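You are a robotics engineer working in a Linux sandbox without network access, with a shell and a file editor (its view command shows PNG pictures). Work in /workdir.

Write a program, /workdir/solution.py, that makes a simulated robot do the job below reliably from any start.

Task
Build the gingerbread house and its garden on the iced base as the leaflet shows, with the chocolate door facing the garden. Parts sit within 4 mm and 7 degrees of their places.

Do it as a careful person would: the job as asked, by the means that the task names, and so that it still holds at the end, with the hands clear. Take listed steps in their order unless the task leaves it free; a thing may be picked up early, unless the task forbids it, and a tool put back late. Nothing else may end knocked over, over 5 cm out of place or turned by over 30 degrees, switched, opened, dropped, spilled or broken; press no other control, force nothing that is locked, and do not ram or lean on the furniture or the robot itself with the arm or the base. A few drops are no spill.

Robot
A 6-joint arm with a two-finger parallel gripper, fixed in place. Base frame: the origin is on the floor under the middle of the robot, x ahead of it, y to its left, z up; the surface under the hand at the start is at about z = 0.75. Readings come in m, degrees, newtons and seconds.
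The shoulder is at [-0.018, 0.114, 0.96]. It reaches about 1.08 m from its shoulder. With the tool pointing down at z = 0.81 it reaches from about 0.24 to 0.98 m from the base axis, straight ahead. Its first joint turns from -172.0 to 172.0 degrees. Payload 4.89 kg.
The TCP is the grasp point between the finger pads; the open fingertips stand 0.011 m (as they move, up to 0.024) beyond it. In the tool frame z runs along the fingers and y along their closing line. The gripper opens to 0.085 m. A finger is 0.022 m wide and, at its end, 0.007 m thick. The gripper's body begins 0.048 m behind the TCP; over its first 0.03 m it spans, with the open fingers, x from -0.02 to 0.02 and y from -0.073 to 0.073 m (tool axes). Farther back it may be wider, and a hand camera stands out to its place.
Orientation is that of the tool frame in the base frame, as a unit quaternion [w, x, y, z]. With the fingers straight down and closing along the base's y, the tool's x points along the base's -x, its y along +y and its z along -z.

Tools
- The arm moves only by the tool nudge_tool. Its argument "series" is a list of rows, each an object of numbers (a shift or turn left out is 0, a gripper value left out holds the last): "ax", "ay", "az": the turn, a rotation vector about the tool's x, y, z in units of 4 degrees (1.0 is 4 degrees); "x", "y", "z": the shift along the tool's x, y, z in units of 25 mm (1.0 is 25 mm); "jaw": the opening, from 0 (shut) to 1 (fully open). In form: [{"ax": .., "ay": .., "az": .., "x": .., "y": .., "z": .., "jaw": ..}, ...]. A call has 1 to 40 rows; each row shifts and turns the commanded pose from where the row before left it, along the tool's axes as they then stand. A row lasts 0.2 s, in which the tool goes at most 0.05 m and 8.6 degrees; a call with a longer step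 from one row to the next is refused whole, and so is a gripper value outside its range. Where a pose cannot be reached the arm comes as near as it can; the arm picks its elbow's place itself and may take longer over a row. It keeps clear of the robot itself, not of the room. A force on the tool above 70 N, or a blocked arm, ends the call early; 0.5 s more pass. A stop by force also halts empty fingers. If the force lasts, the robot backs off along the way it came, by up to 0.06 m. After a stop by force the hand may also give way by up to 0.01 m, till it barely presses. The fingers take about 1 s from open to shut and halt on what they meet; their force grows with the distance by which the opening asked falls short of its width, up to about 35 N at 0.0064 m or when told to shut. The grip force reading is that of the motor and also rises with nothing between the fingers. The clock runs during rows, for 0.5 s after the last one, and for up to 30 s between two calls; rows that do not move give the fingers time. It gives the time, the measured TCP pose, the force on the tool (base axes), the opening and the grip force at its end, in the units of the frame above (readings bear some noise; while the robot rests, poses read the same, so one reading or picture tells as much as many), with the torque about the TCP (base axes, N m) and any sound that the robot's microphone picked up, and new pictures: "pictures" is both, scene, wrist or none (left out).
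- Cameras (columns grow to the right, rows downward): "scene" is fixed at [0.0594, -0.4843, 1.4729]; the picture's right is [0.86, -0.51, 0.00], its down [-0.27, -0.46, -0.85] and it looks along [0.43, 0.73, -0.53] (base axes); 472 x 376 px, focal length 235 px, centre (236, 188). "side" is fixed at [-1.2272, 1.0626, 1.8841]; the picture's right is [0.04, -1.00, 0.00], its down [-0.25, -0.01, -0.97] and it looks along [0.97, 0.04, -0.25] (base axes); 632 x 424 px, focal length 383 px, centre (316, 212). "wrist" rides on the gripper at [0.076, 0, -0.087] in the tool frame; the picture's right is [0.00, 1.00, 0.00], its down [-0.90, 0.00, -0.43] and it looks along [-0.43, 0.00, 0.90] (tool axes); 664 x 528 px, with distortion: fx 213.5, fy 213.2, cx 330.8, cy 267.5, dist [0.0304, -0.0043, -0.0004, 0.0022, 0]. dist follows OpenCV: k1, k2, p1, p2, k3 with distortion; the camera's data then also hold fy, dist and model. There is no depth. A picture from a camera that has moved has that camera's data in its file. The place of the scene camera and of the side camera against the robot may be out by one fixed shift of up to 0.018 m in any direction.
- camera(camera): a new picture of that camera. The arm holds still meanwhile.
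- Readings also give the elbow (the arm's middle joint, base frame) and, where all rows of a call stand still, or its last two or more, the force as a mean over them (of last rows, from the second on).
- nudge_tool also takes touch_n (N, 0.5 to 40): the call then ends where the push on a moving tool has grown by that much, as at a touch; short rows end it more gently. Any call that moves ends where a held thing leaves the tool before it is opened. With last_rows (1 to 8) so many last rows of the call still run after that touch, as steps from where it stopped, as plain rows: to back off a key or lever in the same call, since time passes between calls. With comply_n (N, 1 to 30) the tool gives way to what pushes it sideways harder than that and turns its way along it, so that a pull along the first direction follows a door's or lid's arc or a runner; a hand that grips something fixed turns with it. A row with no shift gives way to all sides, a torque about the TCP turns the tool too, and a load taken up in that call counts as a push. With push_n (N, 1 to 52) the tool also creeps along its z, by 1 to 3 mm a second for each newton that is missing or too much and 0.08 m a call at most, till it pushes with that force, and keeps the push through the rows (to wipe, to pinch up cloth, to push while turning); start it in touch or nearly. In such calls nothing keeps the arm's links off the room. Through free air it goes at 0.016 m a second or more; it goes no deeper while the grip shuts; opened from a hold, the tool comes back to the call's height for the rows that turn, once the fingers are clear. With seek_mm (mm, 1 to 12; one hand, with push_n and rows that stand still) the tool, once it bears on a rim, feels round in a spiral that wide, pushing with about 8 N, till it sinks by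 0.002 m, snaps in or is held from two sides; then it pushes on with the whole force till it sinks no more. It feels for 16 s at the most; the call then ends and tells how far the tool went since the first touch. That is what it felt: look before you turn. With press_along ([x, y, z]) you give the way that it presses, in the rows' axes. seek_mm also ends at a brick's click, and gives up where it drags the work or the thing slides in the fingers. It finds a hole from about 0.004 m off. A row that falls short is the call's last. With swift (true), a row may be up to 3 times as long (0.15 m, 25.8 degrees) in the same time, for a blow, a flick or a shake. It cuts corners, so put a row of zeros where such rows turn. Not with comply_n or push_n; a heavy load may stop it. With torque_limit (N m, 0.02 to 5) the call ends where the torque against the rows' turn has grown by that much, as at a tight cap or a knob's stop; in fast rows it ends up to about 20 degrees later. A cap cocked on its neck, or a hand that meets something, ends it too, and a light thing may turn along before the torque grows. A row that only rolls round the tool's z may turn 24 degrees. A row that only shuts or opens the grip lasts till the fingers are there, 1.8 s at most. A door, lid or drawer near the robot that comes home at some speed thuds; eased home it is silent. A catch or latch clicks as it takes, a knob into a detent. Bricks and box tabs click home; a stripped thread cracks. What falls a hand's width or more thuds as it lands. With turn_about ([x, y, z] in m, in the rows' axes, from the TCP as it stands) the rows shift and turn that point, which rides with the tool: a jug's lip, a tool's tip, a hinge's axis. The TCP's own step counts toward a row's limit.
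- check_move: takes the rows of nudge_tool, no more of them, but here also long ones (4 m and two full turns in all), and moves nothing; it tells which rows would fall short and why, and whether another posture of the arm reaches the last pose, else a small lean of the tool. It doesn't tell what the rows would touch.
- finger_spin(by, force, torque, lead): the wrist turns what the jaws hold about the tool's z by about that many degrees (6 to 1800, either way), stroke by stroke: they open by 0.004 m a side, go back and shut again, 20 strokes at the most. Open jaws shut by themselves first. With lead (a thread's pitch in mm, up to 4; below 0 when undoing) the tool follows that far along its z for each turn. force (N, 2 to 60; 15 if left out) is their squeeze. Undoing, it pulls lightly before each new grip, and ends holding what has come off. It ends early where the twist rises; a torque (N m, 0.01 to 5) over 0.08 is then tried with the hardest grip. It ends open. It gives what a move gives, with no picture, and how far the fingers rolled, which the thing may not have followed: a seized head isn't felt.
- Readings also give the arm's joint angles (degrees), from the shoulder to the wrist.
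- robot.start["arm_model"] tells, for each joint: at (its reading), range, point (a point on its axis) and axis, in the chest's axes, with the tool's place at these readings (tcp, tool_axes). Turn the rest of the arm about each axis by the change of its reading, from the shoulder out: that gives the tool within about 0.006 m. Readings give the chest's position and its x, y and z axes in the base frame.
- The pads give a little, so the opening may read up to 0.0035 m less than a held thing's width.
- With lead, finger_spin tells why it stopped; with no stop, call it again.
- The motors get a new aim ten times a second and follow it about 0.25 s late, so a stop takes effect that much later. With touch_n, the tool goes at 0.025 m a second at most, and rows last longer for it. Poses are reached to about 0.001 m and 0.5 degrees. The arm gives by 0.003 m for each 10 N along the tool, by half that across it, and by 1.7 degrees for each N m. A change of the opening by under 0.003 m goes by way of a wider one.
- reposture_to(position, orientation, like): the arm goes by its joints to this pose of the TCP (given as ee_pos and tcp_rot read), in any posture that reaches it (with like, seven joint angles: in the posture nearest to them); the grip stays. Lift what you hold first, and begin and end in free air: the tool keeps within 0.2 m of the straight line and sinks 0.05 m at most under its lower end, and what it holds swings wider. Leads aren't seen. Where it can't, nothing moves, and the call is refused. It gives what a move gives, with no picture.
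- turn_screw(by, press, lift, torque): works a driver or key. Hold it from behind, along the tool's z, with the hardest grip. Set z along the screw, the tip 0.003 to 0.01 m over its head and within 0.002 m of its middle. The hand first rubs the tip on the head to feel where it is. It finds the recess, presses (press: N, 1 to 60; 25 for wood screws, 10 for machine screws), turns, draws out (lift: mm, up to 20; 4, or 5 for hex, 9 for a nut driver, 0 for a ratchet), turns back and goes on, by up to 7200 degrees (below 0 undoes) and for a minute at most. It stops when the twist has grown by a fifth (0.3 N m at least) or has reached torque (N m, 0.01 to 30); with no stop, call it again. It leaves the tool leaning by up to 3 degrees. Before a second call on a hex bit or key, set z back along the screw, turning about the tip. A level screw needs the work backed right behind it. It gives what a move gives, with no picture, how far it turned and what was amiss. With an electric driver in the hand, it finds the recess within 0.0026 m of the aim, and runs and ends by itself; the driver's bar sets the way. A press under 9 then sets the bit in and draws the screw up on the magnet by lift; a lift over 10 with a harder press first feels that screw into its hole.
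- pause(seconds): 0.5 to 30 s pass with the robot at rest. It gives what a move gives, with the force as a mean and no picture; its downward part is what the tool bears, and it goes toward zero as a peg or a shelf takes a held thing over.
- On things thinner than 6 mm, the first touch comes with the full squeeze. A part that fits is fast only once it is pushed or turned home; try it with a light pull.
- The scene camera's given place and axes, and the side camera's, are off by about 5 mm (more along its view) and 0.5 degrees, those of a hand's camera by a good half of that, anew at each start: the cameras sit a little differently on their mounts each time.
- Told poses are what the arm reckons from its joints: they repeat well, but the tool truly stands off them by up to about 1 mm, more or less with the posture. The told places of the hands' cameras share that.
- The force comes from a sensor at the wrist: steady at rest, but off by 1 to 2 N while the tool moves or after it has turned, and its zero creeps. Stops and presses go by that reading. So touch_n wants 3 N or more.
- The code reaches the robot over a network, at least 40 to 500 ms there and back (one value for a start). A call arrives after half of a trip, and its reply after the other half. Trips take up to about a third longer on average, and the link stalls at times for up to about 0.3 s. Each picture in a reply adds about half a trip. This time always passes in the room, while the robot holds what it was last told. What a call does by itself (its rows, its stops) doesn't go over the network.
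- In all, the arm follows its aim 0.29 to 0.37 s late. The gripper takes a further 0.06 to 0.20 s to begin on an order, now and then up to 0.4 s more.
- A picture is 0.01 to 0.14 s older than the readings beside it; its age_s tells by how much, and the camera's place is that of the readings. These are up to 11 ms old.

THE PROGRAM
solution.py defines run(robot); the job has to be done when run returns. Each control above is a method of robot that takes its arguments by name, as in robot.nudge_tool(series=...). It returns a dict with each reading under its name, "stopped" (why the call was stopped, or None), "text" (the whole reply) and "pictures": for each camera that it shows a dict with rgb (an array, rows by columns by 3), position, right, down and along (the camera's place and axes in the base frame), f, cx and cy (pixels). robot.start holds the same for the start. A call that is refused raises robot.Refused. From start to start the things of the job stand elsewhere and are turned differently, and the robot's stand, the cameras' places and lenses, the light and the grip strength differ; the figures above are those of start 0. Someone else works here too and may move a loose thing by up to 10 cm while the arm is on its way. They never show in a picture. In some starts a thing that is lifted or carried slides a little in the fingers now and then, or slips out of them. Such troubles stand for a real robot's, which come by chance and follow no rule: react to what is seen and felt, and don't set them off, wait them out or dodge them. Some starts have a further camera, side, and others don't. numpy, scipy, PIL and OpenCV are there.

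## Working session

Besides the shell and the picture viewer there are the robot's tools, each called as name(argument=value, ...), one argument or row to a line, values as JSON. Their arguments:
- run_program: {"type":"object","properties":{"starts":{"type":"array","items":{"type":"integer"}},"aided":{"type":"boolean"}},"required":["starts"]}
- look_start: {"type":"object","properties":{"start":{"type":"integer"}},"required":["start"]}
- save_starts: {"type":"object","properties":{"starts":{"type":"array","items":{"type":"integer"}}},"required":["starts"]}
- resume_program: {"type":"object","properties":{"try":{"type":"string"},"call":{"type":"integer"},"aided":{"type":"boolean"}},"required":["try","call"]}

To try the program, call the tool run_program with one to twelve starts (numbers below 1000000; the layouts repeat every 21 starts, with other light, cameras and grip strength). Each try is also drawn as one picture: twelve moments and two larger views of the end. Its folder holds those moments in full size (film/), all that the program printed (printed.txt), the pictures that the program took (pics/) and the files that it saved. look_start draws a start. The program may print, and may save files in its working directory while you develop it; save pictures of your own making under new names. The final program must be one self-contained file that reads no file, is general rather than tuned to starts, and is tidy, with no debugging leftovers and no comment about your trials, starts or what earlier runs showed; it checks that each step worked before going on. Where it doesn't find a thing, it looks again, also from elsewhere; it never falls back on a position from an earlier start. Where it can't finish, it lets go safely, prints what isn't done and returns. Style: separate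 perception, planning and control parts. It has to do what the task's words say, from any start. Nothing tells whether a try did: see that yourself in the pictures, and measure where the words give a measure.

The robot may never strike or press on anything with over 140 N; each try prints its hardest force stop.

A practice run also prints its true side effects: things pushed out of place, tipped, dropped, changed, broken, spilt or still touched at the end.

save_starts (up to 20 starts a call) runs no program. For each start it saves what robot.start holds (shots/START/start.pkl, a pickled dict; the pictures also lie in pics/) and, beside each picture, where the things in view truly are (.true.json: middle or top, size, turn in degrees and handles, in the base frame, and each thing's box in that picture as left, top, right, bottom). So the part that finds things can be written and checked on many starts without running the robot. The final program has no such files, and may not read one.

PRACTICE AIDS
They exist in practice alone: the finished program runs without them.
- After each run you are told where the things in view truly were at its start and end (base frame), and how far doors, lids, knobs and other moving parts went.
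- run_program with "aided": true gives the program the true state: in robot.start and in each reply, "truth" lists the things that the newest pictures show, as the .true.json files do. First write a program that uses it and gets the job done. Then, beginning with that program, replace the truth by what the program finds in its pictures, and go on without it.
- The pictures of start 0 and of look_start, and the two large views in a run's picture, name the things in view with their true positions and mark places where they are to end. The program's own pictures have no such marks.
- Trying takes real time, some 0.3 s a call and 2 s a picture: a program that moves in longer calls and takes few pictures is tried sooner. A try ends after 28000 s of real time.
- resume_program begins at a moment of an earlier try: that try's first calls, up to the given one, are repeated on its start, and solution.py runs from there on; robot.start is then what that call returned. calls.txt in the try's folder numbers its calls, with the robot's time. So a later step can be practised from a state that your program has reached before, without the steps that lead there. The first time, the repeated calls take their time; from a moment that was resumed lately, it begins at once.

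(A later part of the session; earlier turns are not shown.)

```bash
cd /workdir; cat src/35_parts.py
```

```text
# ---------------------------------------------------------------------------------------- the parts

def likeness(colours, tint):
    """How well the colours match a tint, given as shares of red and green (0 to 1)."""
    shares = (colours[..., :2] + 1) / (colours.sum(-1, keepdims=True) + 3)
    grey = np.array([1 / 3, 1 / 3])
    way = np.subtract(tint, grey)
    depth = (shares - grey) @ way / (way @ way)
    aside = np.abs(cross2(shares - grey, way)) / (way @ way) / np.maximum(depth, 0.5)
    return np.clip((depth - 0.5) / 0.25, 0, 1) * np.clip((0.3 - aside) / 0.12, 0, 1)


def traces(shot, shape, pose, others, grazing=0.2):
    """The contour samples of a shape that show in the shot, in the shape's frame."""
    contours = shape.contours(apply(inv(pose), shot.eye), grazing)
    seen = shot.sees(apply(pose, contours[0] + 0.3 * MM * contours[2]), [(shape, pose), *others])
    return [column[seen] for column in contours]


def flanks(shot, samples, poses, reach):
    """For each pose, the colours just inside and just outside the contour samples."""
    points, along, out, _ = samples
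    placed = apply(poses, points)
    pixels, normals = shot.normals(placed, apply(poses, points + along) - placed)
    outward = shot.project(apply(poses, points + out * 0.1 * MM)) - pixels
    normals *= np.sign((outward * normals).sum(-1, keepdims=True)) * reach
    return shot.sample(pixels - normals), shot.sample(pixels + normals)


def contrast(a, b):
    return np.tanh(np.abs(a - b).sum(-1) / (0.15 * (a + b).sum(-1) + 15))


def refine(shots, shape, place, start, slack, others):
    """Fits the numbers v of the pose place(v) to nearby edges; also gives the share of the rim that they bear out."""
    def misfit(v):
        pose = place(v)
        return np.concatenate([((shot.project(apply(pose, points)) - found) * normals).sum(1)
                               for shot, points, found, normals, _ in matches])

    v = start
    for reach in (3, 2, 1.5):
        pose, matches, expected = place(v), [], 0
        for shot in shots:
            points, along, _, rim = traces(shot, shape, pose, others)
            if len(points) < 4:
                continue
            pixels, normals = shot.normals(apply(pose, points), along @ pose[:3, :3].T)
            found, strength = shot.find_edges(pixels, normals, reach)
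            good = strength > 2.5
            matches.append((shot, points[good], found[good], normals[good], rim[good]))
            expected += rim.sum()
        if expected < 4:
            return v, 0.0
        v = solve(misfit, v, slack, reach / 4)
    return v, ((np.abs(misfit(v)) < 0.8) & np.concatenate([match[4] for match in matches])).sum() / expected


def tinted(shot, kind, pose, others):
    """The share of the part's visible rim that has the kind's tint."""
    samples = traces(shot, kind.shape, pose, others)
    if samples[3].sum() < 4:
        return 0.0
    return likeness(flanks(shot, samples, pose[None], 2.5)[0][0, samples[3]], kind.tint).mean()


def fit(shots, kind, guess, slack, others=(), pivot=None):
    """The pose of a part near a guess and how well the shots bear it out (0 to 1).

    `slack` is how far the pose may be off, as six numbers in the axes of `pivot` (the part's own if left out)."""
    pivot = guess if pivot is None else pivot
    slack, rest = np.array(slack, float), inv(pivot) @ guess
    place = lambda v: pivot @ step(v) @ rest

    def merits(moves, reach):
        total = np.zeros(len(moves))
        for shot in shots:
            samples = traces(shot, kind.shape, pivot @ moves[0] @ rest, others)
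            if len(samples[0]):
                inner, outer = flanks(shot, samples, pivot @ moves @ rest, reach)
                colouring = likeness(inner, kind.tint) - 0.5 * likeness(outer, kind.tint)
                total += (contrast(inner, outer) + 0.5 * samples[3] * colouring).sum(1)
        return total

    v, support = refine(shots, kind.shape, place, hunt(merits, slack), slack, others)
    return place(v), support * min(1.0, max(tinted(shot, kind, place(v), others) for shot in shots) / 0.3)


def level_at(kind, pose):
    return shift(*(pose @ kind.shape.middle)[:3, 3])


def confirm(shot, kind, pose, others):
    """The pose of a resting part that is expected at `pose`, and how well the shot bears it out."""
    if stands(pose):
        pose, support = fit([shot], kind, pose, kind.stray, others)
    else:
        pose, support = fit([shot], kind, pose, (2, 2, 0.6, 0.6, 0.6, 2), others, level_at(kind, pose))
    return settled(kind, pose), support


def door_strength(shot, pose, others):
    """How much less red than its surroundings a gable's -y face is where a door would be (0 to 1)."""
    def redness(xs):
        points = apply(pose, grid(xs, [-6], np.arange(12, 31, 3)) * MM)
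        points = points[shot.sees(points, others)]
        if len(points) < 9:
            return np.nan
        colours = shot.sample(shot.project(points))
        return np.median((colours[:, 0] - colours[:, 2]) / (colours.sum(1) + 10))

    flanking = redness([-32, -29, -26, -23, 23, 26, 29, 32])
    return np.nan_to_num(1 - redness(np.arange(-8, 9, 2)) / flanking) if flanking > 0.15 else 0.0


# --------------------------------------------------------------------------------- parts gone astray

def find_balls(shot):
    """Rough middles of the cake pops' balls in the shot, from their sizes in it."""
    pink = (likeness(cv2.GaussianBlur(shot.rgb, (0, 0), 1), POP.tint) > 0.4).astype(np.uint8)
    pink = cv2.morphologyEx(pink, cv2.MORPH_OPEN, np.ones((5, 5), np.uint8))
    middles = []
    for blob in cv2.findContours(pink, cv2.RETR_EXTERNAL, cv2.CHAIN_APPROX_NONE)[0]:
        rays = shot.rays(blob[:, 0])
        facing = swing([0, 0, 1], rays.mean(0))
        flat = (apply(inv(facing), rays)[:, :2] * 1000).astype(np.float32)
        middle, radius = cv2.minEnclosingCircle(flat)
        if cv2.contourArea(flat) > 0.45 * np.pi * radius ** 2:
            ray = apply(facing, unit(np.array([*middle, 1000])))
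            middles.append(shot.eye + ray * BALL_RADIUS / (radius / 1000 + 0.3 / shot.focal[0]))
    return [middle for middle in middles if -0.05 < middle[2] < 0.07]


def aim_stick(shots, middle, allowed):
    """The pose of a pop with its ball at `middle`, with the allowed stick direction that the shots show best."""
    directions = unit(Ball(2).skin(0.045 * MM))
    directions = directions[allowed(directions)]
    lengths = np.r_[np.linspace(16, 48, 14), 53, 55, 57] * MM
    axis = middle + directions[:, None] * lengths[:, None]
    merit = np.zeros(len(directions))
    for shot in shots:
        across = unit(np.cross(directions[:, None], axis - shot.eye)) * 4.5 * MM
        pixels = shot.project(axis)
        hidden = shot.sample(pixels, shot.mask([(BALL.shape, shift(*middle))], 0), cv2.INTER_NEAREST)
        core, left, right = (shot.sample(shot.project(axis + side * across)) for side in (0, -1, 1))
        white = np.clip(1.5 - np.abs(core / (core.mean(-1, keepdims=True) + 1) - [1.02, 1, 0.97]).sum(-1) * 6, 0, 1)
        ridge = np.minimum(contrast(core, left), contrast(core, right)) * white * (hidden == 0)
        merit += ridge @ np.where(lengths < STICK, 1, -1)
    return shift(*middle) @ swing([0, 0, -1], directions[merit.argmax()])


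def locate_pop(shots, middle, others):
    """The pose of a resting pop whose ball is near `middle`, and how well the shots bear it out."""
    sight = shift(*middle) @ swing([0, 0, 1], unit(middle - shots[0].eye))
    pose, support = fit(shots, BALL, shift(*middle), (3, 3, 10, 0.01, 0.01, 0.01), others, sight)
    middle = pose[:3, 3]
    if middle[2] > 25 * MM or middle[2] < TABLE:
        return pose, support * (settled(POP, pose)[2, 2] > 0.9) * (TABLE < middle[2] < 45 * MM)
    allowed = lambda ways: (middle[2] + STICK * ways[:, 2] > TABLE) & (ways[:, 2] < 0.35)
    return fit(shots, POP, aim_stick(shots, middle, allowed), (1, 1, 1, 3, 3, 0.01), others)


def evidence(shot, kind, others):
    """For each pixel: 1 where it has the kind's tint and no known thing explains it, -1 where it lacks it, else 0."""
    blurred = cv2.GaussianBlur(shot.rgb, (0, 0), 1)
    tint = (likeness(blurred, kind.tint) > 0.5).astype(np.uint8)
    unknown = shot.mask([thing for thing in others if thing[0] not in (BASE, FIXTURES)], 2)
    if kind is FENCE:        # it has the colour of the table
        places = shot.ground(grid(*map(np.arange, tint.shape))[:, ::-1], BOARD)
        unknown |= (np.abs(places[:, :2] - [0, -0.02]) > [0.376, 0.166]).any(1).reshape(tint.shape)
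    gaps = cv2.getStructuringElement(cv2.MORPH_ELLIPSE, (19, 19) if kind is CANDY else (5, 5))
    tint = binary_fill_holes(cv2.morphologyEx(tint * (1 - unknown), cv2.MORPH_CLOSE, gaps))
    return np.where(tint, 1, unknown - 1.0).astype(np.float32)


def spot_part(shot, kind, others):
    """Rough places where the shot may show a part of this kind that is not among the others."""
    if kind is POP:
        known = [pose[:3, 3] - shot.eye for shape, pose in others if shape is POP.shape]
        return [middle for middle in find_balls(shot)
                if all(np.linalg.norm(np.cross(ball, unit(middle - shot.eye))) > BALL_RADIUS for ball in known)]
    blobs = cv2.morphologyEx((evidence(shot, kind, others) > 0).astype(np.uint8), cv2.MORPH_OPEN, np.ones((3, 3), np.uint8))
    _, _, stats, middles = cv2.connectedComponentsWithStats(blobs)
    order = [i + 1 for i in np.argsort(-stats[1:, cv2.CC_STAT_AREA])[:2] if stats[i + 1, cv2.CC_STAT_AREA] > 120]
    places = [shot.ground(middles[i], 0)[0] for i in order]
    return [place for place in places if (np.abs(place[:2]) < [0.45, 0.27]).all()]


def silhouette_poses(shots, kind, middle, others):
    """Distinct poses near `middle` in which the part best covers the evidence of the shots."""
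    random, centred = np.random.default_rng(0), inv(kind.shape.middle)
    points, areas = np.vstack([solid.patches(kind.shape.size / 9) for solid in kind.shape.solids]).swapaxes(0, 1)
    maps = [evidence(shot, kind, others) for shot in shots]

    def merits(poses, blur):
        placed = apply(poses @ centred, points).astype(np.float32)
        normals, total = apply(poses @ centred, points + areas) - placed, 0
        for shot, signs in zip(shots, maps):
            sight = shot.eye - placed
            spans = np.maximum((sight * normals).sum(-1), 0) / (sight ** 2).sum(-1) ** 1.5
            total += (spans * shot.sample(shot.project(placed), cv2.GaussianBlur(signs, (0, 0), blur))).sum(1)
        sunk = np.maximum(BOARD - 3 * MM - placed[..., 2].min(1), 0)
        return total - np.abs(total) * sunk / 0.05

    starts = steps(np.c_[random.normal(0, 18, (3000, 3)) + [0, 0, 10], np.zeros((3000, 3))])
    starts[:, :3, :3] = Rotation.random(len(starts), random_state=0).as_matrix()
    stances = [*kind.stances, turn(x=180)]
    for pose in starts[::2]:
        pose[:3, :3] = (turn(z=random.uniform(0, 360)) @ stances[random.integers(len(stances))])[:3, :3]
    starts = shift(*middle) @ starts
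    elite = starts[np.argsort(-merits(starts, 5))[:96]]
    for count, scatter in zip((96, 96, 48, 48, 24, 24, 24, 12, 12, 12), np.geomspace(10, 1.2, 10)):
        moves = random.normal(0, scatter, (count, 30, 6)) * [0.6, 0.6, 0.6, 1, 1, 1] * (np.arange(30) > 0)[:, None]
        tries = np.repeat(elite[:count], 30, 0) @ steps(moves.reshape(-1, 6))
        merit = merits(tries, 0.5 + scatter / 3).reshape(count, 30)
        elite = tries[np.arange(count) * 30 + merit.argmax(1)][np.argsort(-merit.max(1))]
    twins = [np.eye(4), turn(z=180)]
    distinct = []
    for pose in [*elite[:1], elite[0] @ turn(x=180), elite[0] @ turn(y=180), *elite[1:]]:
        if all(apart(pose @ twin, other)[1] > 15 for other in distinct for twin in twins):
            distinct.append(pose)
    return [pose @ centred for pose in distinct[:4]]


def locate_part(shots, kind, middle, others):
    """The pose of a part that lies anyhow near `middle`, and how well the shots bear it out."""
    if kind is POP:
        pose, support = locate_pop(shots, middle, others)
    else:
        pose, support = max((fit(shots, kind, guess, (2.5, 2.5, 5, 4, 4, 3), others, level_at(kind, guess))
                             for guess in silhouette_poses(shots, kind, middle, others)), key=lambda found: found[1])
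    return settled(kind, pose), support


# ---------------------------------------------------------------------------------- the part in hand

class Tracing:
    """The edges of a held part as one shot shows them.  Of a plate that is seen edge-on, only those across it count."""

    def __init__(self, shot, kind, held):
        self.kind, pose = kind, shot.tool @ held
        points, along, _, _ = traces(shot.past_fingers(), kind.shape, pose, [(FIXTURES, np.eye(4))], 0.02)
        placed = apply(pose, points)
        found, strength = shot.find_edges(*shot.normals(placed, along @ pose[:3, :3].T), 6 if kind is ROOF else 2.5)
        placed = shot.eye + shot.rays(found) * np.linalg.norm(placed - shot.eye, axis=1, keepdims=True)
        self.points, self.along = apply(inv(pose), placed), along
        first, second = likeness(self.flanks(shot, pose[None], 2.5)[:, 0], kind.tint)
        edge_on = kind in PLATES and abs(held[1, 1]) > 0.9
        keep = (strength > 2) & (np.maximum(first, second) > 0.6) & ((np.abs(along[:, 1]) > 0.9) | (not edge_on))
        self.points, self.along = self.points[keep], (along * np.where(first >= second, 1, -1)[:, None])[keep]
        self.inner = np.minimum(first, second)[keep] > 0.6        # whether the part shows on both sides
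        self.learn_shading(shot, pose)

    def pixels(self, shot, poses):
        placed = apply(poses, self.points)
        return shot.normals(placed, apply(poses, self.points + self.along) - placed)

    def flanks(self, shot, poses, reach):
        pixels, normals = self.pixels(shot, poses)
        return shot.sample([pixels + reach * normals, pixels - reach * normals])

    def learn_shading(self, shot, pose):
        first, second = np.log(self.flanks(shot, pose[None], 1.5)[:, 0] + 8).mean(-1)
        self.shading = np.tanh((first - second) / 0.05)

    def agreement(self, shot, poses, reach=1.5):
        """For each pose, how well the shot shows the edges there (0 to 1)."""
        first, second = np.log(self.flanks(shot, poses, reach) + 8)
        on, off = likeness(self.flanks(shot, poses, reach + 1), self.kind.tint)
        inner = np.tanh((first - second).mean(-1) / 0.07) * self.shading * off
        outer = np.tanh(np.linalg.norm(first - second, axis=-1) / 0.35) * (1 - off / 2)
        return (on * np.where(self.inner, inner, outer)).sum(1) / (np.where(self.inner, self.shading ** 2, 1).sum() + 1e-6)

    def search(self, shot, pose, pivot, slack):
        """The pose near the given one that agrees best; `slack` is in the axes of `pivot`."""
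        rest = inv(pivot) @ pose
        v = hunt(lambda moves, reach: 30 * self.agreement(shot, pivot @ moves @ rest, reach), slack, 4000)
        pixels, normals = self.pixels(shot, pivot @ step(v) @ rest)
        found, strength = shot.find_edges(pixels, normals, 2)
        misfit = lambda v: ((self.pixels(shot, pivot @ step(v) @ rest)[0] - found) * normals).sum(1)[strength > 2]
        return pivot @ step(solve(misfit, v, slack, 0.5)) @ rest

    def follow(self, shot, held):
        """The part's pose in the tool frame, and how well the shot bears it out.

        The simplest account is believed unless another is clearly better: the part has not moved; it has sunk;
        it has moved a little; it has moved much."""
        pads, slide, pose = shot.tool @ shift(z=12 * MM), np.array(self.kind.slide), shot.tool @ held
        best = held, self.agreement(shot, pose[None])[0]
        for pivot, slack in ((shift(*pads[:3, 3]), np.array([0.1, 0.1, 10, 0.01, 0.01, 0.01])), (pads, slide), (pads, 3 * slide)):
            if best[1] < 0.7:
                slid = self.search(shot, pose, pivot, slack)
                support = self.agreement(shot, slid[None])[0]
                note("   follow", round(best[1], 2), six(inv(pads) @ slid @ inv(held) @ shift(z=12*MM)), round(support, 2))
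                if support > best[1] + 0.2:
                    best = inv(shot.tool) @ slid, support
        if best[1] > 0.5:
            self.learn_shading(shot, shot.tool @ best[0])
        return best
```

```bash
cd /workdir; cat src/40_planning.py src/50_control.py
```

```text
# ======================================================================================== planning

class Trouble(Exception):
    """A step did not work."""


class Slipped(Trouble):
    """The carried part has left the fingers."""


class Hopeless(Exception):
    """A part is past saving."""


class Kinematics:
    """The arm's joints, from the model in the first reading.  Poses are in the robot's frame."""

    def __init__(self, start):
        model = start["arm_model"]
        real = np.any(model["axis"], axis=1)
        self.points = np.add(model["point"], start["chest position"])[real]
        self.axes, self.rest, self.limits = (np.array(model[key])[real] for key in ("axis", "at", "range"))
        self.tool = reading_pose(start)

    def forward(self, angles):
        """The tool's pose, and each joint's point and axis."""
        T, joints = np.eye(4), []
        for point, axis, change in zip(self.points, self.axes, angles - self.rest):
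            joints.append((apply(T, point), T[:3, :3] @ axis))
            T = T @ shift(*point) @ turn(*axis * change) @ shift(*-point)
        return T @ self.tool, *np.swapaxes(joints, 0, 1)

    def inverse(self, pose, reserve=0.0):
        """The joint angles for a pose, or None if they do not keep `reserve` away from their limits."""
        angles = self.rest.copy()
        for _ in range(40):
            tool, points, axes = self.forward(angles)
            error = np.r_[pose[:3, 3] - tool[:3, 3], np.radians(rotvec(pose @ inv(tool)))]
            if np.linalg.norm(error) < 1e-6:
                angles[-1] = wrap(angles[-1])
                return angles if (np.abs(angles - self.limits.mean(1)) < np.ptp(self.limits, 1) / 2 - reserve).all() else None
            jacobian = np.c_[np.cross(axes, tool[:3, 3] - points), axes].T
            change = np.degrees(np.linalg.lstsq(jacobian, error, rcond=1e-3)[0])
            angles += change / max(1.0, np.abs(change).max() / 25)
            angles[2] = max(angles[2], 1.0)      # the elbow stays bent the same way
        return None

    def glide(self, start, end, stride, swivel):
        """Poses on the way to `end`: the TCP goes straight, and the tool turns as the joints would turn it."""
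        distance, angle = apart(start, end)
        if distance < stride and angle < swivel:
            return [end]
        a, b = self.inverse(start, -5), self.inverse(end, -5)
        if a is None or b is None:
            raise Trouble("the arm does not reach there")
        turned = lambda count: [self.forward(angles)[0] for angles in np.linspace(a, b, count + 1)]
        rate = 8 * max(apart(p, q)[1] for p, q in pairwise(turned(8)))
        poses = turned(int(max(distance / stride, rate / swivel)) + 1)
        for pose, point in zip(poses, np.linspace(start[:3, 3], end[:3, 3], len(poses))):
            pose[:3, 3] = point
        return poses[1:-1] + [end]


def raised(pose, height):
    return shift(z=max(0.0, height - pose[2, 3])) @ pose


def legs(route, length):
    """The route in pieces of about this length; a degree of turning counts as a millimetre and a half."""
    progress = np.cumsum([0, *(np.dot(apart(a, b), [1, 1.5 * MM]) for a, b in pairwise(route))])
    pieces = progress * np.ceil(progress[-1] / length) // (progress[-1] + MM)
    return np.split(np.array(route), np.flatnonzero(np.diff(pieces)) + 1)


@dataclass
class Plan:
    """How to take a part up, and where to set it down if it cannot go straight to its place."""
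    grip: Grip
    opening: float
    cost: float
    rest: np.ndarray = None


class Planner:
    """Chooses grips, seats and routes that keep the hand clear of the things, given as (shape, pose), the base and
    the fixtures first."""

    RISKS = {12: 0, 7: 0, 4: 4, 2: 11, 1: 16}    # the cost of each margin, in millimetres
    DETOUR = 16                                  # the cost of setting a part down on the way
    CORNER, SIZE = np.array([-700, -600]), np.array([1400, 1200])    # of the height maps, whose cells are millimetres
    BENDS = grid((0, -0.12, 0.12), (0, -0.12, -0.24, 0.12), [0])

    def __init__(self, kinematics, kit, things):
        self.kinematics, self.kit = kinematics, kit
        (_, base), _, *things = things
        self.floor, heights = (np.full(self.SIZE, level, np.float32) for level in (TABLE, -1.0))
        levels = [(oblong(0, -20, 760, 340), np.eye(4), BOARD), (oblong(0, 0, 240, 250), base, 0.0)]
        levels += [(outline, base, -12 * MM) for outline in BASE_SLOTS] + [(outline, base, 0.8 * MM) for outline in BASE_PATH]
        levels += [(fixture.corners / MM, np.eye(4), fixture.far) for fixture in FIXTURES.solids]
        for outline, pose, level in levels:
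            corners = self.cells(apply(pose, np.insert(outline, 2, 0, axis=1) * MM))
            cv2.fillConvexPoly(self.floor, np.array(corners[::-1], np.int32).T.copy(), level)
        for shape, pose in [*things, (LEAFLET, np.eye(4))]:
            points = apply(pose, shape.skin)
            np.maximum.at(heights, self.cells(points), points[:, 2])
        widen = lambda relief, by: cv2.dilate(relief, cv2.getStructuringElement(cv2.MORPH_ELLIPSE, (2 * by + 1,) * 2))
        self.reliefs = {margin: np.maximum(widen(self.floor, margin) + 0.8 * MM, widen(heights, margin) + margin * MM / 2)
                        for margin in self.RISKS}

    def cells(self, points):
        return tuple(np.moveaxis(np.clip(np.round(points[..., :2] / MM).astype(int) - self.CORNER, 0, self.SIZE - 1), -1, 0))

    def overlap(self, points, margin):
        """How far the points would have to rise to be clear by the margin."""
        return (self.reliefs[margin][self.cells(points)] - points[..., 2]).max(-1)

    def body(self, tool, opening, reserve):
        """Points on the hand and the wrist; None if the pose is not in reach with this reserve (1 is ample, 0 none)."""
        angles = self.kinematics.inverse(self.kit @ tool, 7 * reserve)
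        if angles is None:
            return None
        joints = self.kinematics.forward(angles)[1]
        wrist = [*apply(inv(self.kit), joints[3:5]), apply(tool, [0, 0, -WRIST_LENGTH])]
        points = np.vstack([apply(tool, gripper(opening).skin), apply(tool, CAMERA_BODY.skin),
                            *(joint + WRIST_JOINT for joint in wrist)])
        off_own_body = np.linalg.norm((joints[3] - joints[0])[:2]) > 0.162 + 0.018 * reserve
        return points if off_own_body and points[:, 0].max() < ROOM_WALL - 0.014 * reserve else None

    def room(self, tool, opening):
        """The margin in millimetres that the hand has there and on its way in and out; -1 if that is out of reach."""
        if tool[2, 2] > -0.52:
            return -1
        if self.overlap(apply(tool, gripper(opening).skin), 1) > 0:
            return 0
        margin = max(self.RISKS)
        for distance, reserve in ((0, 1), (0.05, 0.7)):
            points = self.body(withdrawn(tool, distance), opening, reserve)
            if points is None:
                return -1
            margin = next((less for less in self.RISKS if less <= margin and self.overlap(points, less) <= 0), 0)
        return margin

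    def viewpoint(self, view):
        """The view, raised or drawn toward the middle of the work till the arm can take it."""
        inward = unit(np.array([0, -0.04, view[2, 3]]) - view[:3, 3])
        for pull, rise in sorted(grid(np.arange(12), np.arange(5)), key=sum):
            if self.room(shift(*inward * 0.02 * pull + [0, 0, 0.025 * rise]) @ view, 0.04) >= 7:
                return shift(*inward * 0.02 * pull + [0, 0, 0.025 * rise]) @ view
        raise Trouble("there is no room to look")

    def route(self, start, end, opening, load=None, clearance=10 * MM):
        """Waypoints that lead over everything.  A load, given as points in the tool frame, is kept low, so it is
        rather taken round things than over them."""
        stride, swivel, margin = (20 * MM, 6.5, 12) if load is None else (7 * MM, 4, 7)
        line = inv(self.kit) @ np.array([self.kit @ start, *self.kinematics.glide(self.kit @ start, self.kit @ end, stride, swivel)])
        share = np.linspace(0, 1, len(line))[:, None]
        scale = min(1.0, apart(start, end)[0] / 0.25)
        ways = [steps(np.c_[3 * share * (1 - share) * ((1 - share) * a + share * b) * scale / MM, 0 * share * a]) @ line
                for a, b in product(self.BENDS, self.BENDS)]
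        run = lambda way: np.r_[0, np.linalg.norm(np.diff(way[:, :2, 3], axis=0), axis=1).cumsum()]

        def cost(way):
            if load is None:
                return run(way)[-1]
            points = apply(way, load[::7])
            heights = points[..., 2].min(1) + self.overlap(points, 12) - BOARD
            off_board = np.maximum(-0.15 - points[..., 1].mean(1), 0)
            return np.diff(run(way)) @ (1 + (heights + 3 * off_board)[1:] / 0.03) + 5 * np.diff(run(way)).max()

        for way in sorted(ways, key=cost)[:60]:
            needs = []
            for tool in way:
                points = self.body(tool, opening, 0)
                if points is None:
                    break
                points = points if load is None else np.vstack([points, apply(tool, load)])
                needs.append(tool[2, 3] + self.overlap(points, margin) + clearance)
            else:
                if load is None:
                    way[:, 2, 3] = np.maximum(way[:, 2, 3], max(needs))
                    return [*way[:-1:2], way[-1], end]
                needs[0], needs[-1] = max(needs[0], start[2, 3]), max(needs[-1], end[2, 3])
                way[:, 2, 3] = (maximum_filter1d(needs, 3) - 2 * np.abs(run(way)[:, None] - run(way))).max(1)
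                return [*way, end]
        raise Trouble("there is no way there")

    def options(self, part, pose, grips):
        """The plans for taking a part at this pose with these grips, the best first."""
        plans = []
        for grip in grips:
            tool = pose @ grip.tool
            cost = grip.cost + abs(wrap(heading_of(tool) - 80)) / 90 + 6 * part.failed.count(grip)
            for play, tightness in ((12, 0), (7, 2.5), (5, 5)):
                opening = grip.pinch.opening(play)
                margin = self.room(tool, opening)
                if margin > 0:
                    plans.append(Plan(grip, opening, cost + tightness + self.RISKS[margin]))
                if margin < 0 or margin >= 7:
                    break
        return sorted(plans, key=lambda plan: plan.cost)

    def resting_places(self, kind, pose):
        """Free level places for a part in each of its stances, the most open and the nearest first."""
        spots = grid(np.arange(-0.33, 0.34, 0.03), np.arange(-0.165, 0.11, 0.025), [0])
        around = np.insert(ring(0, 0, 0.1, 8) + ring(0, 0, 0.2, 12), 2, 0, axis=1)
        crowding = np.maximum(self.reliefs[12][self.cells(spots[:, None] + around)] - BOARD, 0).mean(1)
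        spots = spots[np.argsort(crowding + 0.04 * np.linalg.norm(spots - pose[:3, 3], axis=1))]
        places = []
        for stance in kind.stances:
            lying = any(stance is flat for flat in FLAT)
            for yaw in range(0, 360, 45):
                turned = turn(z=yaw) @ stance @ inv(kind.shape.middle)
                turned = shift(z=-apply(turned, kind.shape.skin)[:, 2].min()) @ turned
                points = spots[:, None] + apply(turned, kind.shape.skin[::3])
                under = self.floor[self.cells(points)]
                levels = under.max(1)
                even = (levels[:, None] - under < (1.0 if lying else 0.3) * MM).mean(1) >= (0.8 if lying else 1)
                free = even & (levels >= BOARD - MM) & (self.overlap(points, 7) < levels + 2 * MM)
                places += [(rank, shift(*spots[i, :2], levels[i]) @ turned) for rank, i in enumerate(np.flatnonzero(free)[:12:2])]
        return [place for _, place in sorted(places, key=lambda entry: entry[0])]

    def detour(self, part, pose):
        """The first move on the shortest way from an awkward pose to one from which the part can go to its place."""
        grips, places = part.kind.grips, self.resting_places(part.kind, pose)
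        fits = lru_cache(None)(lambda i, grip: self.room(places[i] @ grip.tool, grip.pinch.opening(12)) >= 4)
        options, onward = self.options(part, pose, grips), [grip for grip in grips if grip.final and grip.cost < 2]
        for _ in range(3):
            useful = [i for i in range(len(places)) if any(fits(i, grip) for grip in onward)]
            for plan, i in product(options, useful):
                if fits(i, plan.grip):
                    return replace(plan, cost=plan.cost + self.DETOUR, rest=places[i])
            onward = [grip for grip in grips if grip.cost < 2 and any(fits(i, grip) for i in useful)]
        return None

    def take(self, part, seats):
        """The best plan for taking a part up.  A plate goes to its place only from standing square."""
        square = part.kind not in PLATES or stands(part.pose)
        plans = self.options(part, part.pose, [grip for grip in part.kind.grips if grip.final and square])[:8]
        for plan in plans:
            margin = max(self.room(seat @ plan.grip.tool, plan.grip.pinch.opening(7)) for seat in seats)
            plan.cost += self.RISKS.get(margin, 30) / 2
        plans = sorted(plans, key=lambda plan: plan.cost)[:1]
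        if not plans or plans[0].cost > self.DETOUR + 8:
            plans += filter(None, [self.detour(part, part.pose)])
        if not plans:
            raise Hopeless("there is no room to grip it")
        return min(plans, key=lambda plan: plan.cost)

    def seat(self, seats, held, opening):
        """The seat that leaves the hand most room and lets the camera see the base."""
        def merit(seat):
            tool = seat @ inv(held)
            room = self.room(tool, opening)
            view = np.cos(np.radians(heading_of(tool) - bearing([0, 0.06, 0] - seat[:3, 3])))
            return -np.inf if room < 0 else room + 3 * view

        best = max(seats, key=merit)
        if merit(best) == -np.inf:
            raise Trouble("its place is out of reach")
        return best


# ========================================================================================= control

class Arm:
    """Moves the tool through poses in the kit frame and keeps the newest readings."""

    def __init__(self, robot):
        self.robot, self.reply, self.rig = robot, robot.start, Rig()
        self.kinematics = Kinematics(robot.start)
        self.commanded = reading_pose(robot.start)
        self.lost = False                # whether a held thing was reported to have left the fingers

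    @property
    def pose(self):
        return inv(self.rig.kit) @ reading_pose(self.reply)

    @property
    def opening(self):
        return self.reply["width"]

    def shot(self):
        if "wrist" not in (self.reply.get("pictures") or {}):
            self.reply = {**self.reply, **self.robot.camera(camera="wrist")}
        return Shot(self.reply, self.rig)

    def nudge(self, rows, **options):
        self.reply = self.robot.nudge_tool(series=rows, **options)
        self.lost |= "left the tool" in (self.reply["stopped"] or "")
        if self.reply["stopped"]:
            self.commanded = reading_pose(self.reply)
        return not self.reply["stopped"]

    def move(self, *poses, stride=0.04, swivel=7.0, opening=None, look=False, **options):
        """Goes through the poses, at most `stride` and `swivel` to a row; tells whether nothing stopped it."""
        path = [self.commanded]
        for pose in poses:
            path += self.kinematics.glide(path[-1], self.rig.kit @ pose, stride, swivel)
        steps = [inv(a) @ b for a, b in pairwise(path + path[-1:] * 2)]
        rows = [dict(zip(("x", "y", "z", "ax", "ay", "az"), map(float, np.r_[d[:3, 3] / 0.025, rotvec(d) / 4])))
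                for d in steps]
        if opening is not None:
            rows[0]["jaw"] = float(opening / FULL_OPENING)
        for first in range(0, len(rows), 40):
            if look and first + 40 >= len(rows):
                options["pictures"] = "wrist"
            if not self.nudge(rows[first:first + 40], **options):
                return False
        reached = reading_pose(self.reply)
        if apart(path[0], path[-1])[0] > 10 * MM:
            path[-1] = path[-1] @ turn(*rotvec(inv(path[-1]) @ reached) / 3)
        self.commanded = shift(*reached[:3, 3] - path[-1][:3, 3]) @ path[-1]
        return apart(path[-1], reached)[0] < 6 * MM

    def align(self, pose, points, way):
        """Comes to the pose along `way` again and again, till the points (tool frame) stand a hair from their aims.

        The arm moves in steps of about a millimetre, so each coming ends a little differently."""
        aim = pose
        for count in range(14):
            self.move(shift(*-2 * MM * way) @ aim, aim)
            errors = apply(self.pose, points) - apply(pose, points)
            if np.linalg.norm(np.cross(errors, way), axis=1).max() < (0.33 + 0.025 * count) * MM:
                break
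            aim = shift(*self.pose[:3, 3] - pose[:3, 3] - errors.mean(0)) @ pose
        note("   align", count, errors.mean(0) * 1000, np.linalg.norm(np.cross(errors, way), axis=1).max() * 1000)

    def advance(self, offset, **options):
        """Shifts the tool from where it is."""
        return self.move(shift(*offset) @ inv(self.rig.kit) @ self.commanded, **options)

    def grip(self, *openings):
        self.nudge([{"jaw": float(opening / FULL_OPENING)} for opening in openings])

    def holds(self, pinch, force):
        """Whether the fingers are on the part with this force; a close call is settled by more readings."""
        readings = [self.reply["gripper_force"]]
        while force and abs(np.mean(readings) - force) < 0.5 and len(readings) < 4:
            readings.append(self.robot.pause(seconds=0.5)["gripper_force"])
        return self.opening <= pinch.snug * MM and np.mean(readings) >= force

    def squeeze(self, pinch):
        """Closes on a part till it is held well; tells whether it is.

        The fingers end up to a millimetre off what is asked.  Asking for less could crush a frail part, so
        they open a little and close again instead."""
        for count in range(12):
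            self.grip(*[pinch.opening(4 + count * 2.3 % 3)] * (count > 0), pinch.asked * MM)
            if "crash" in self.reply["text"]:
                raise Hopeless("it broke")
            if self.opening < (pinch.width - 2.5) * MM and self.reply["gripper_force"] < pinch.firm / 2:
                break
            if self.holds(pinch, pinch.firm * min(1, 1.4 - count / 15)):
                self.lost = False
                return True
        return False
```

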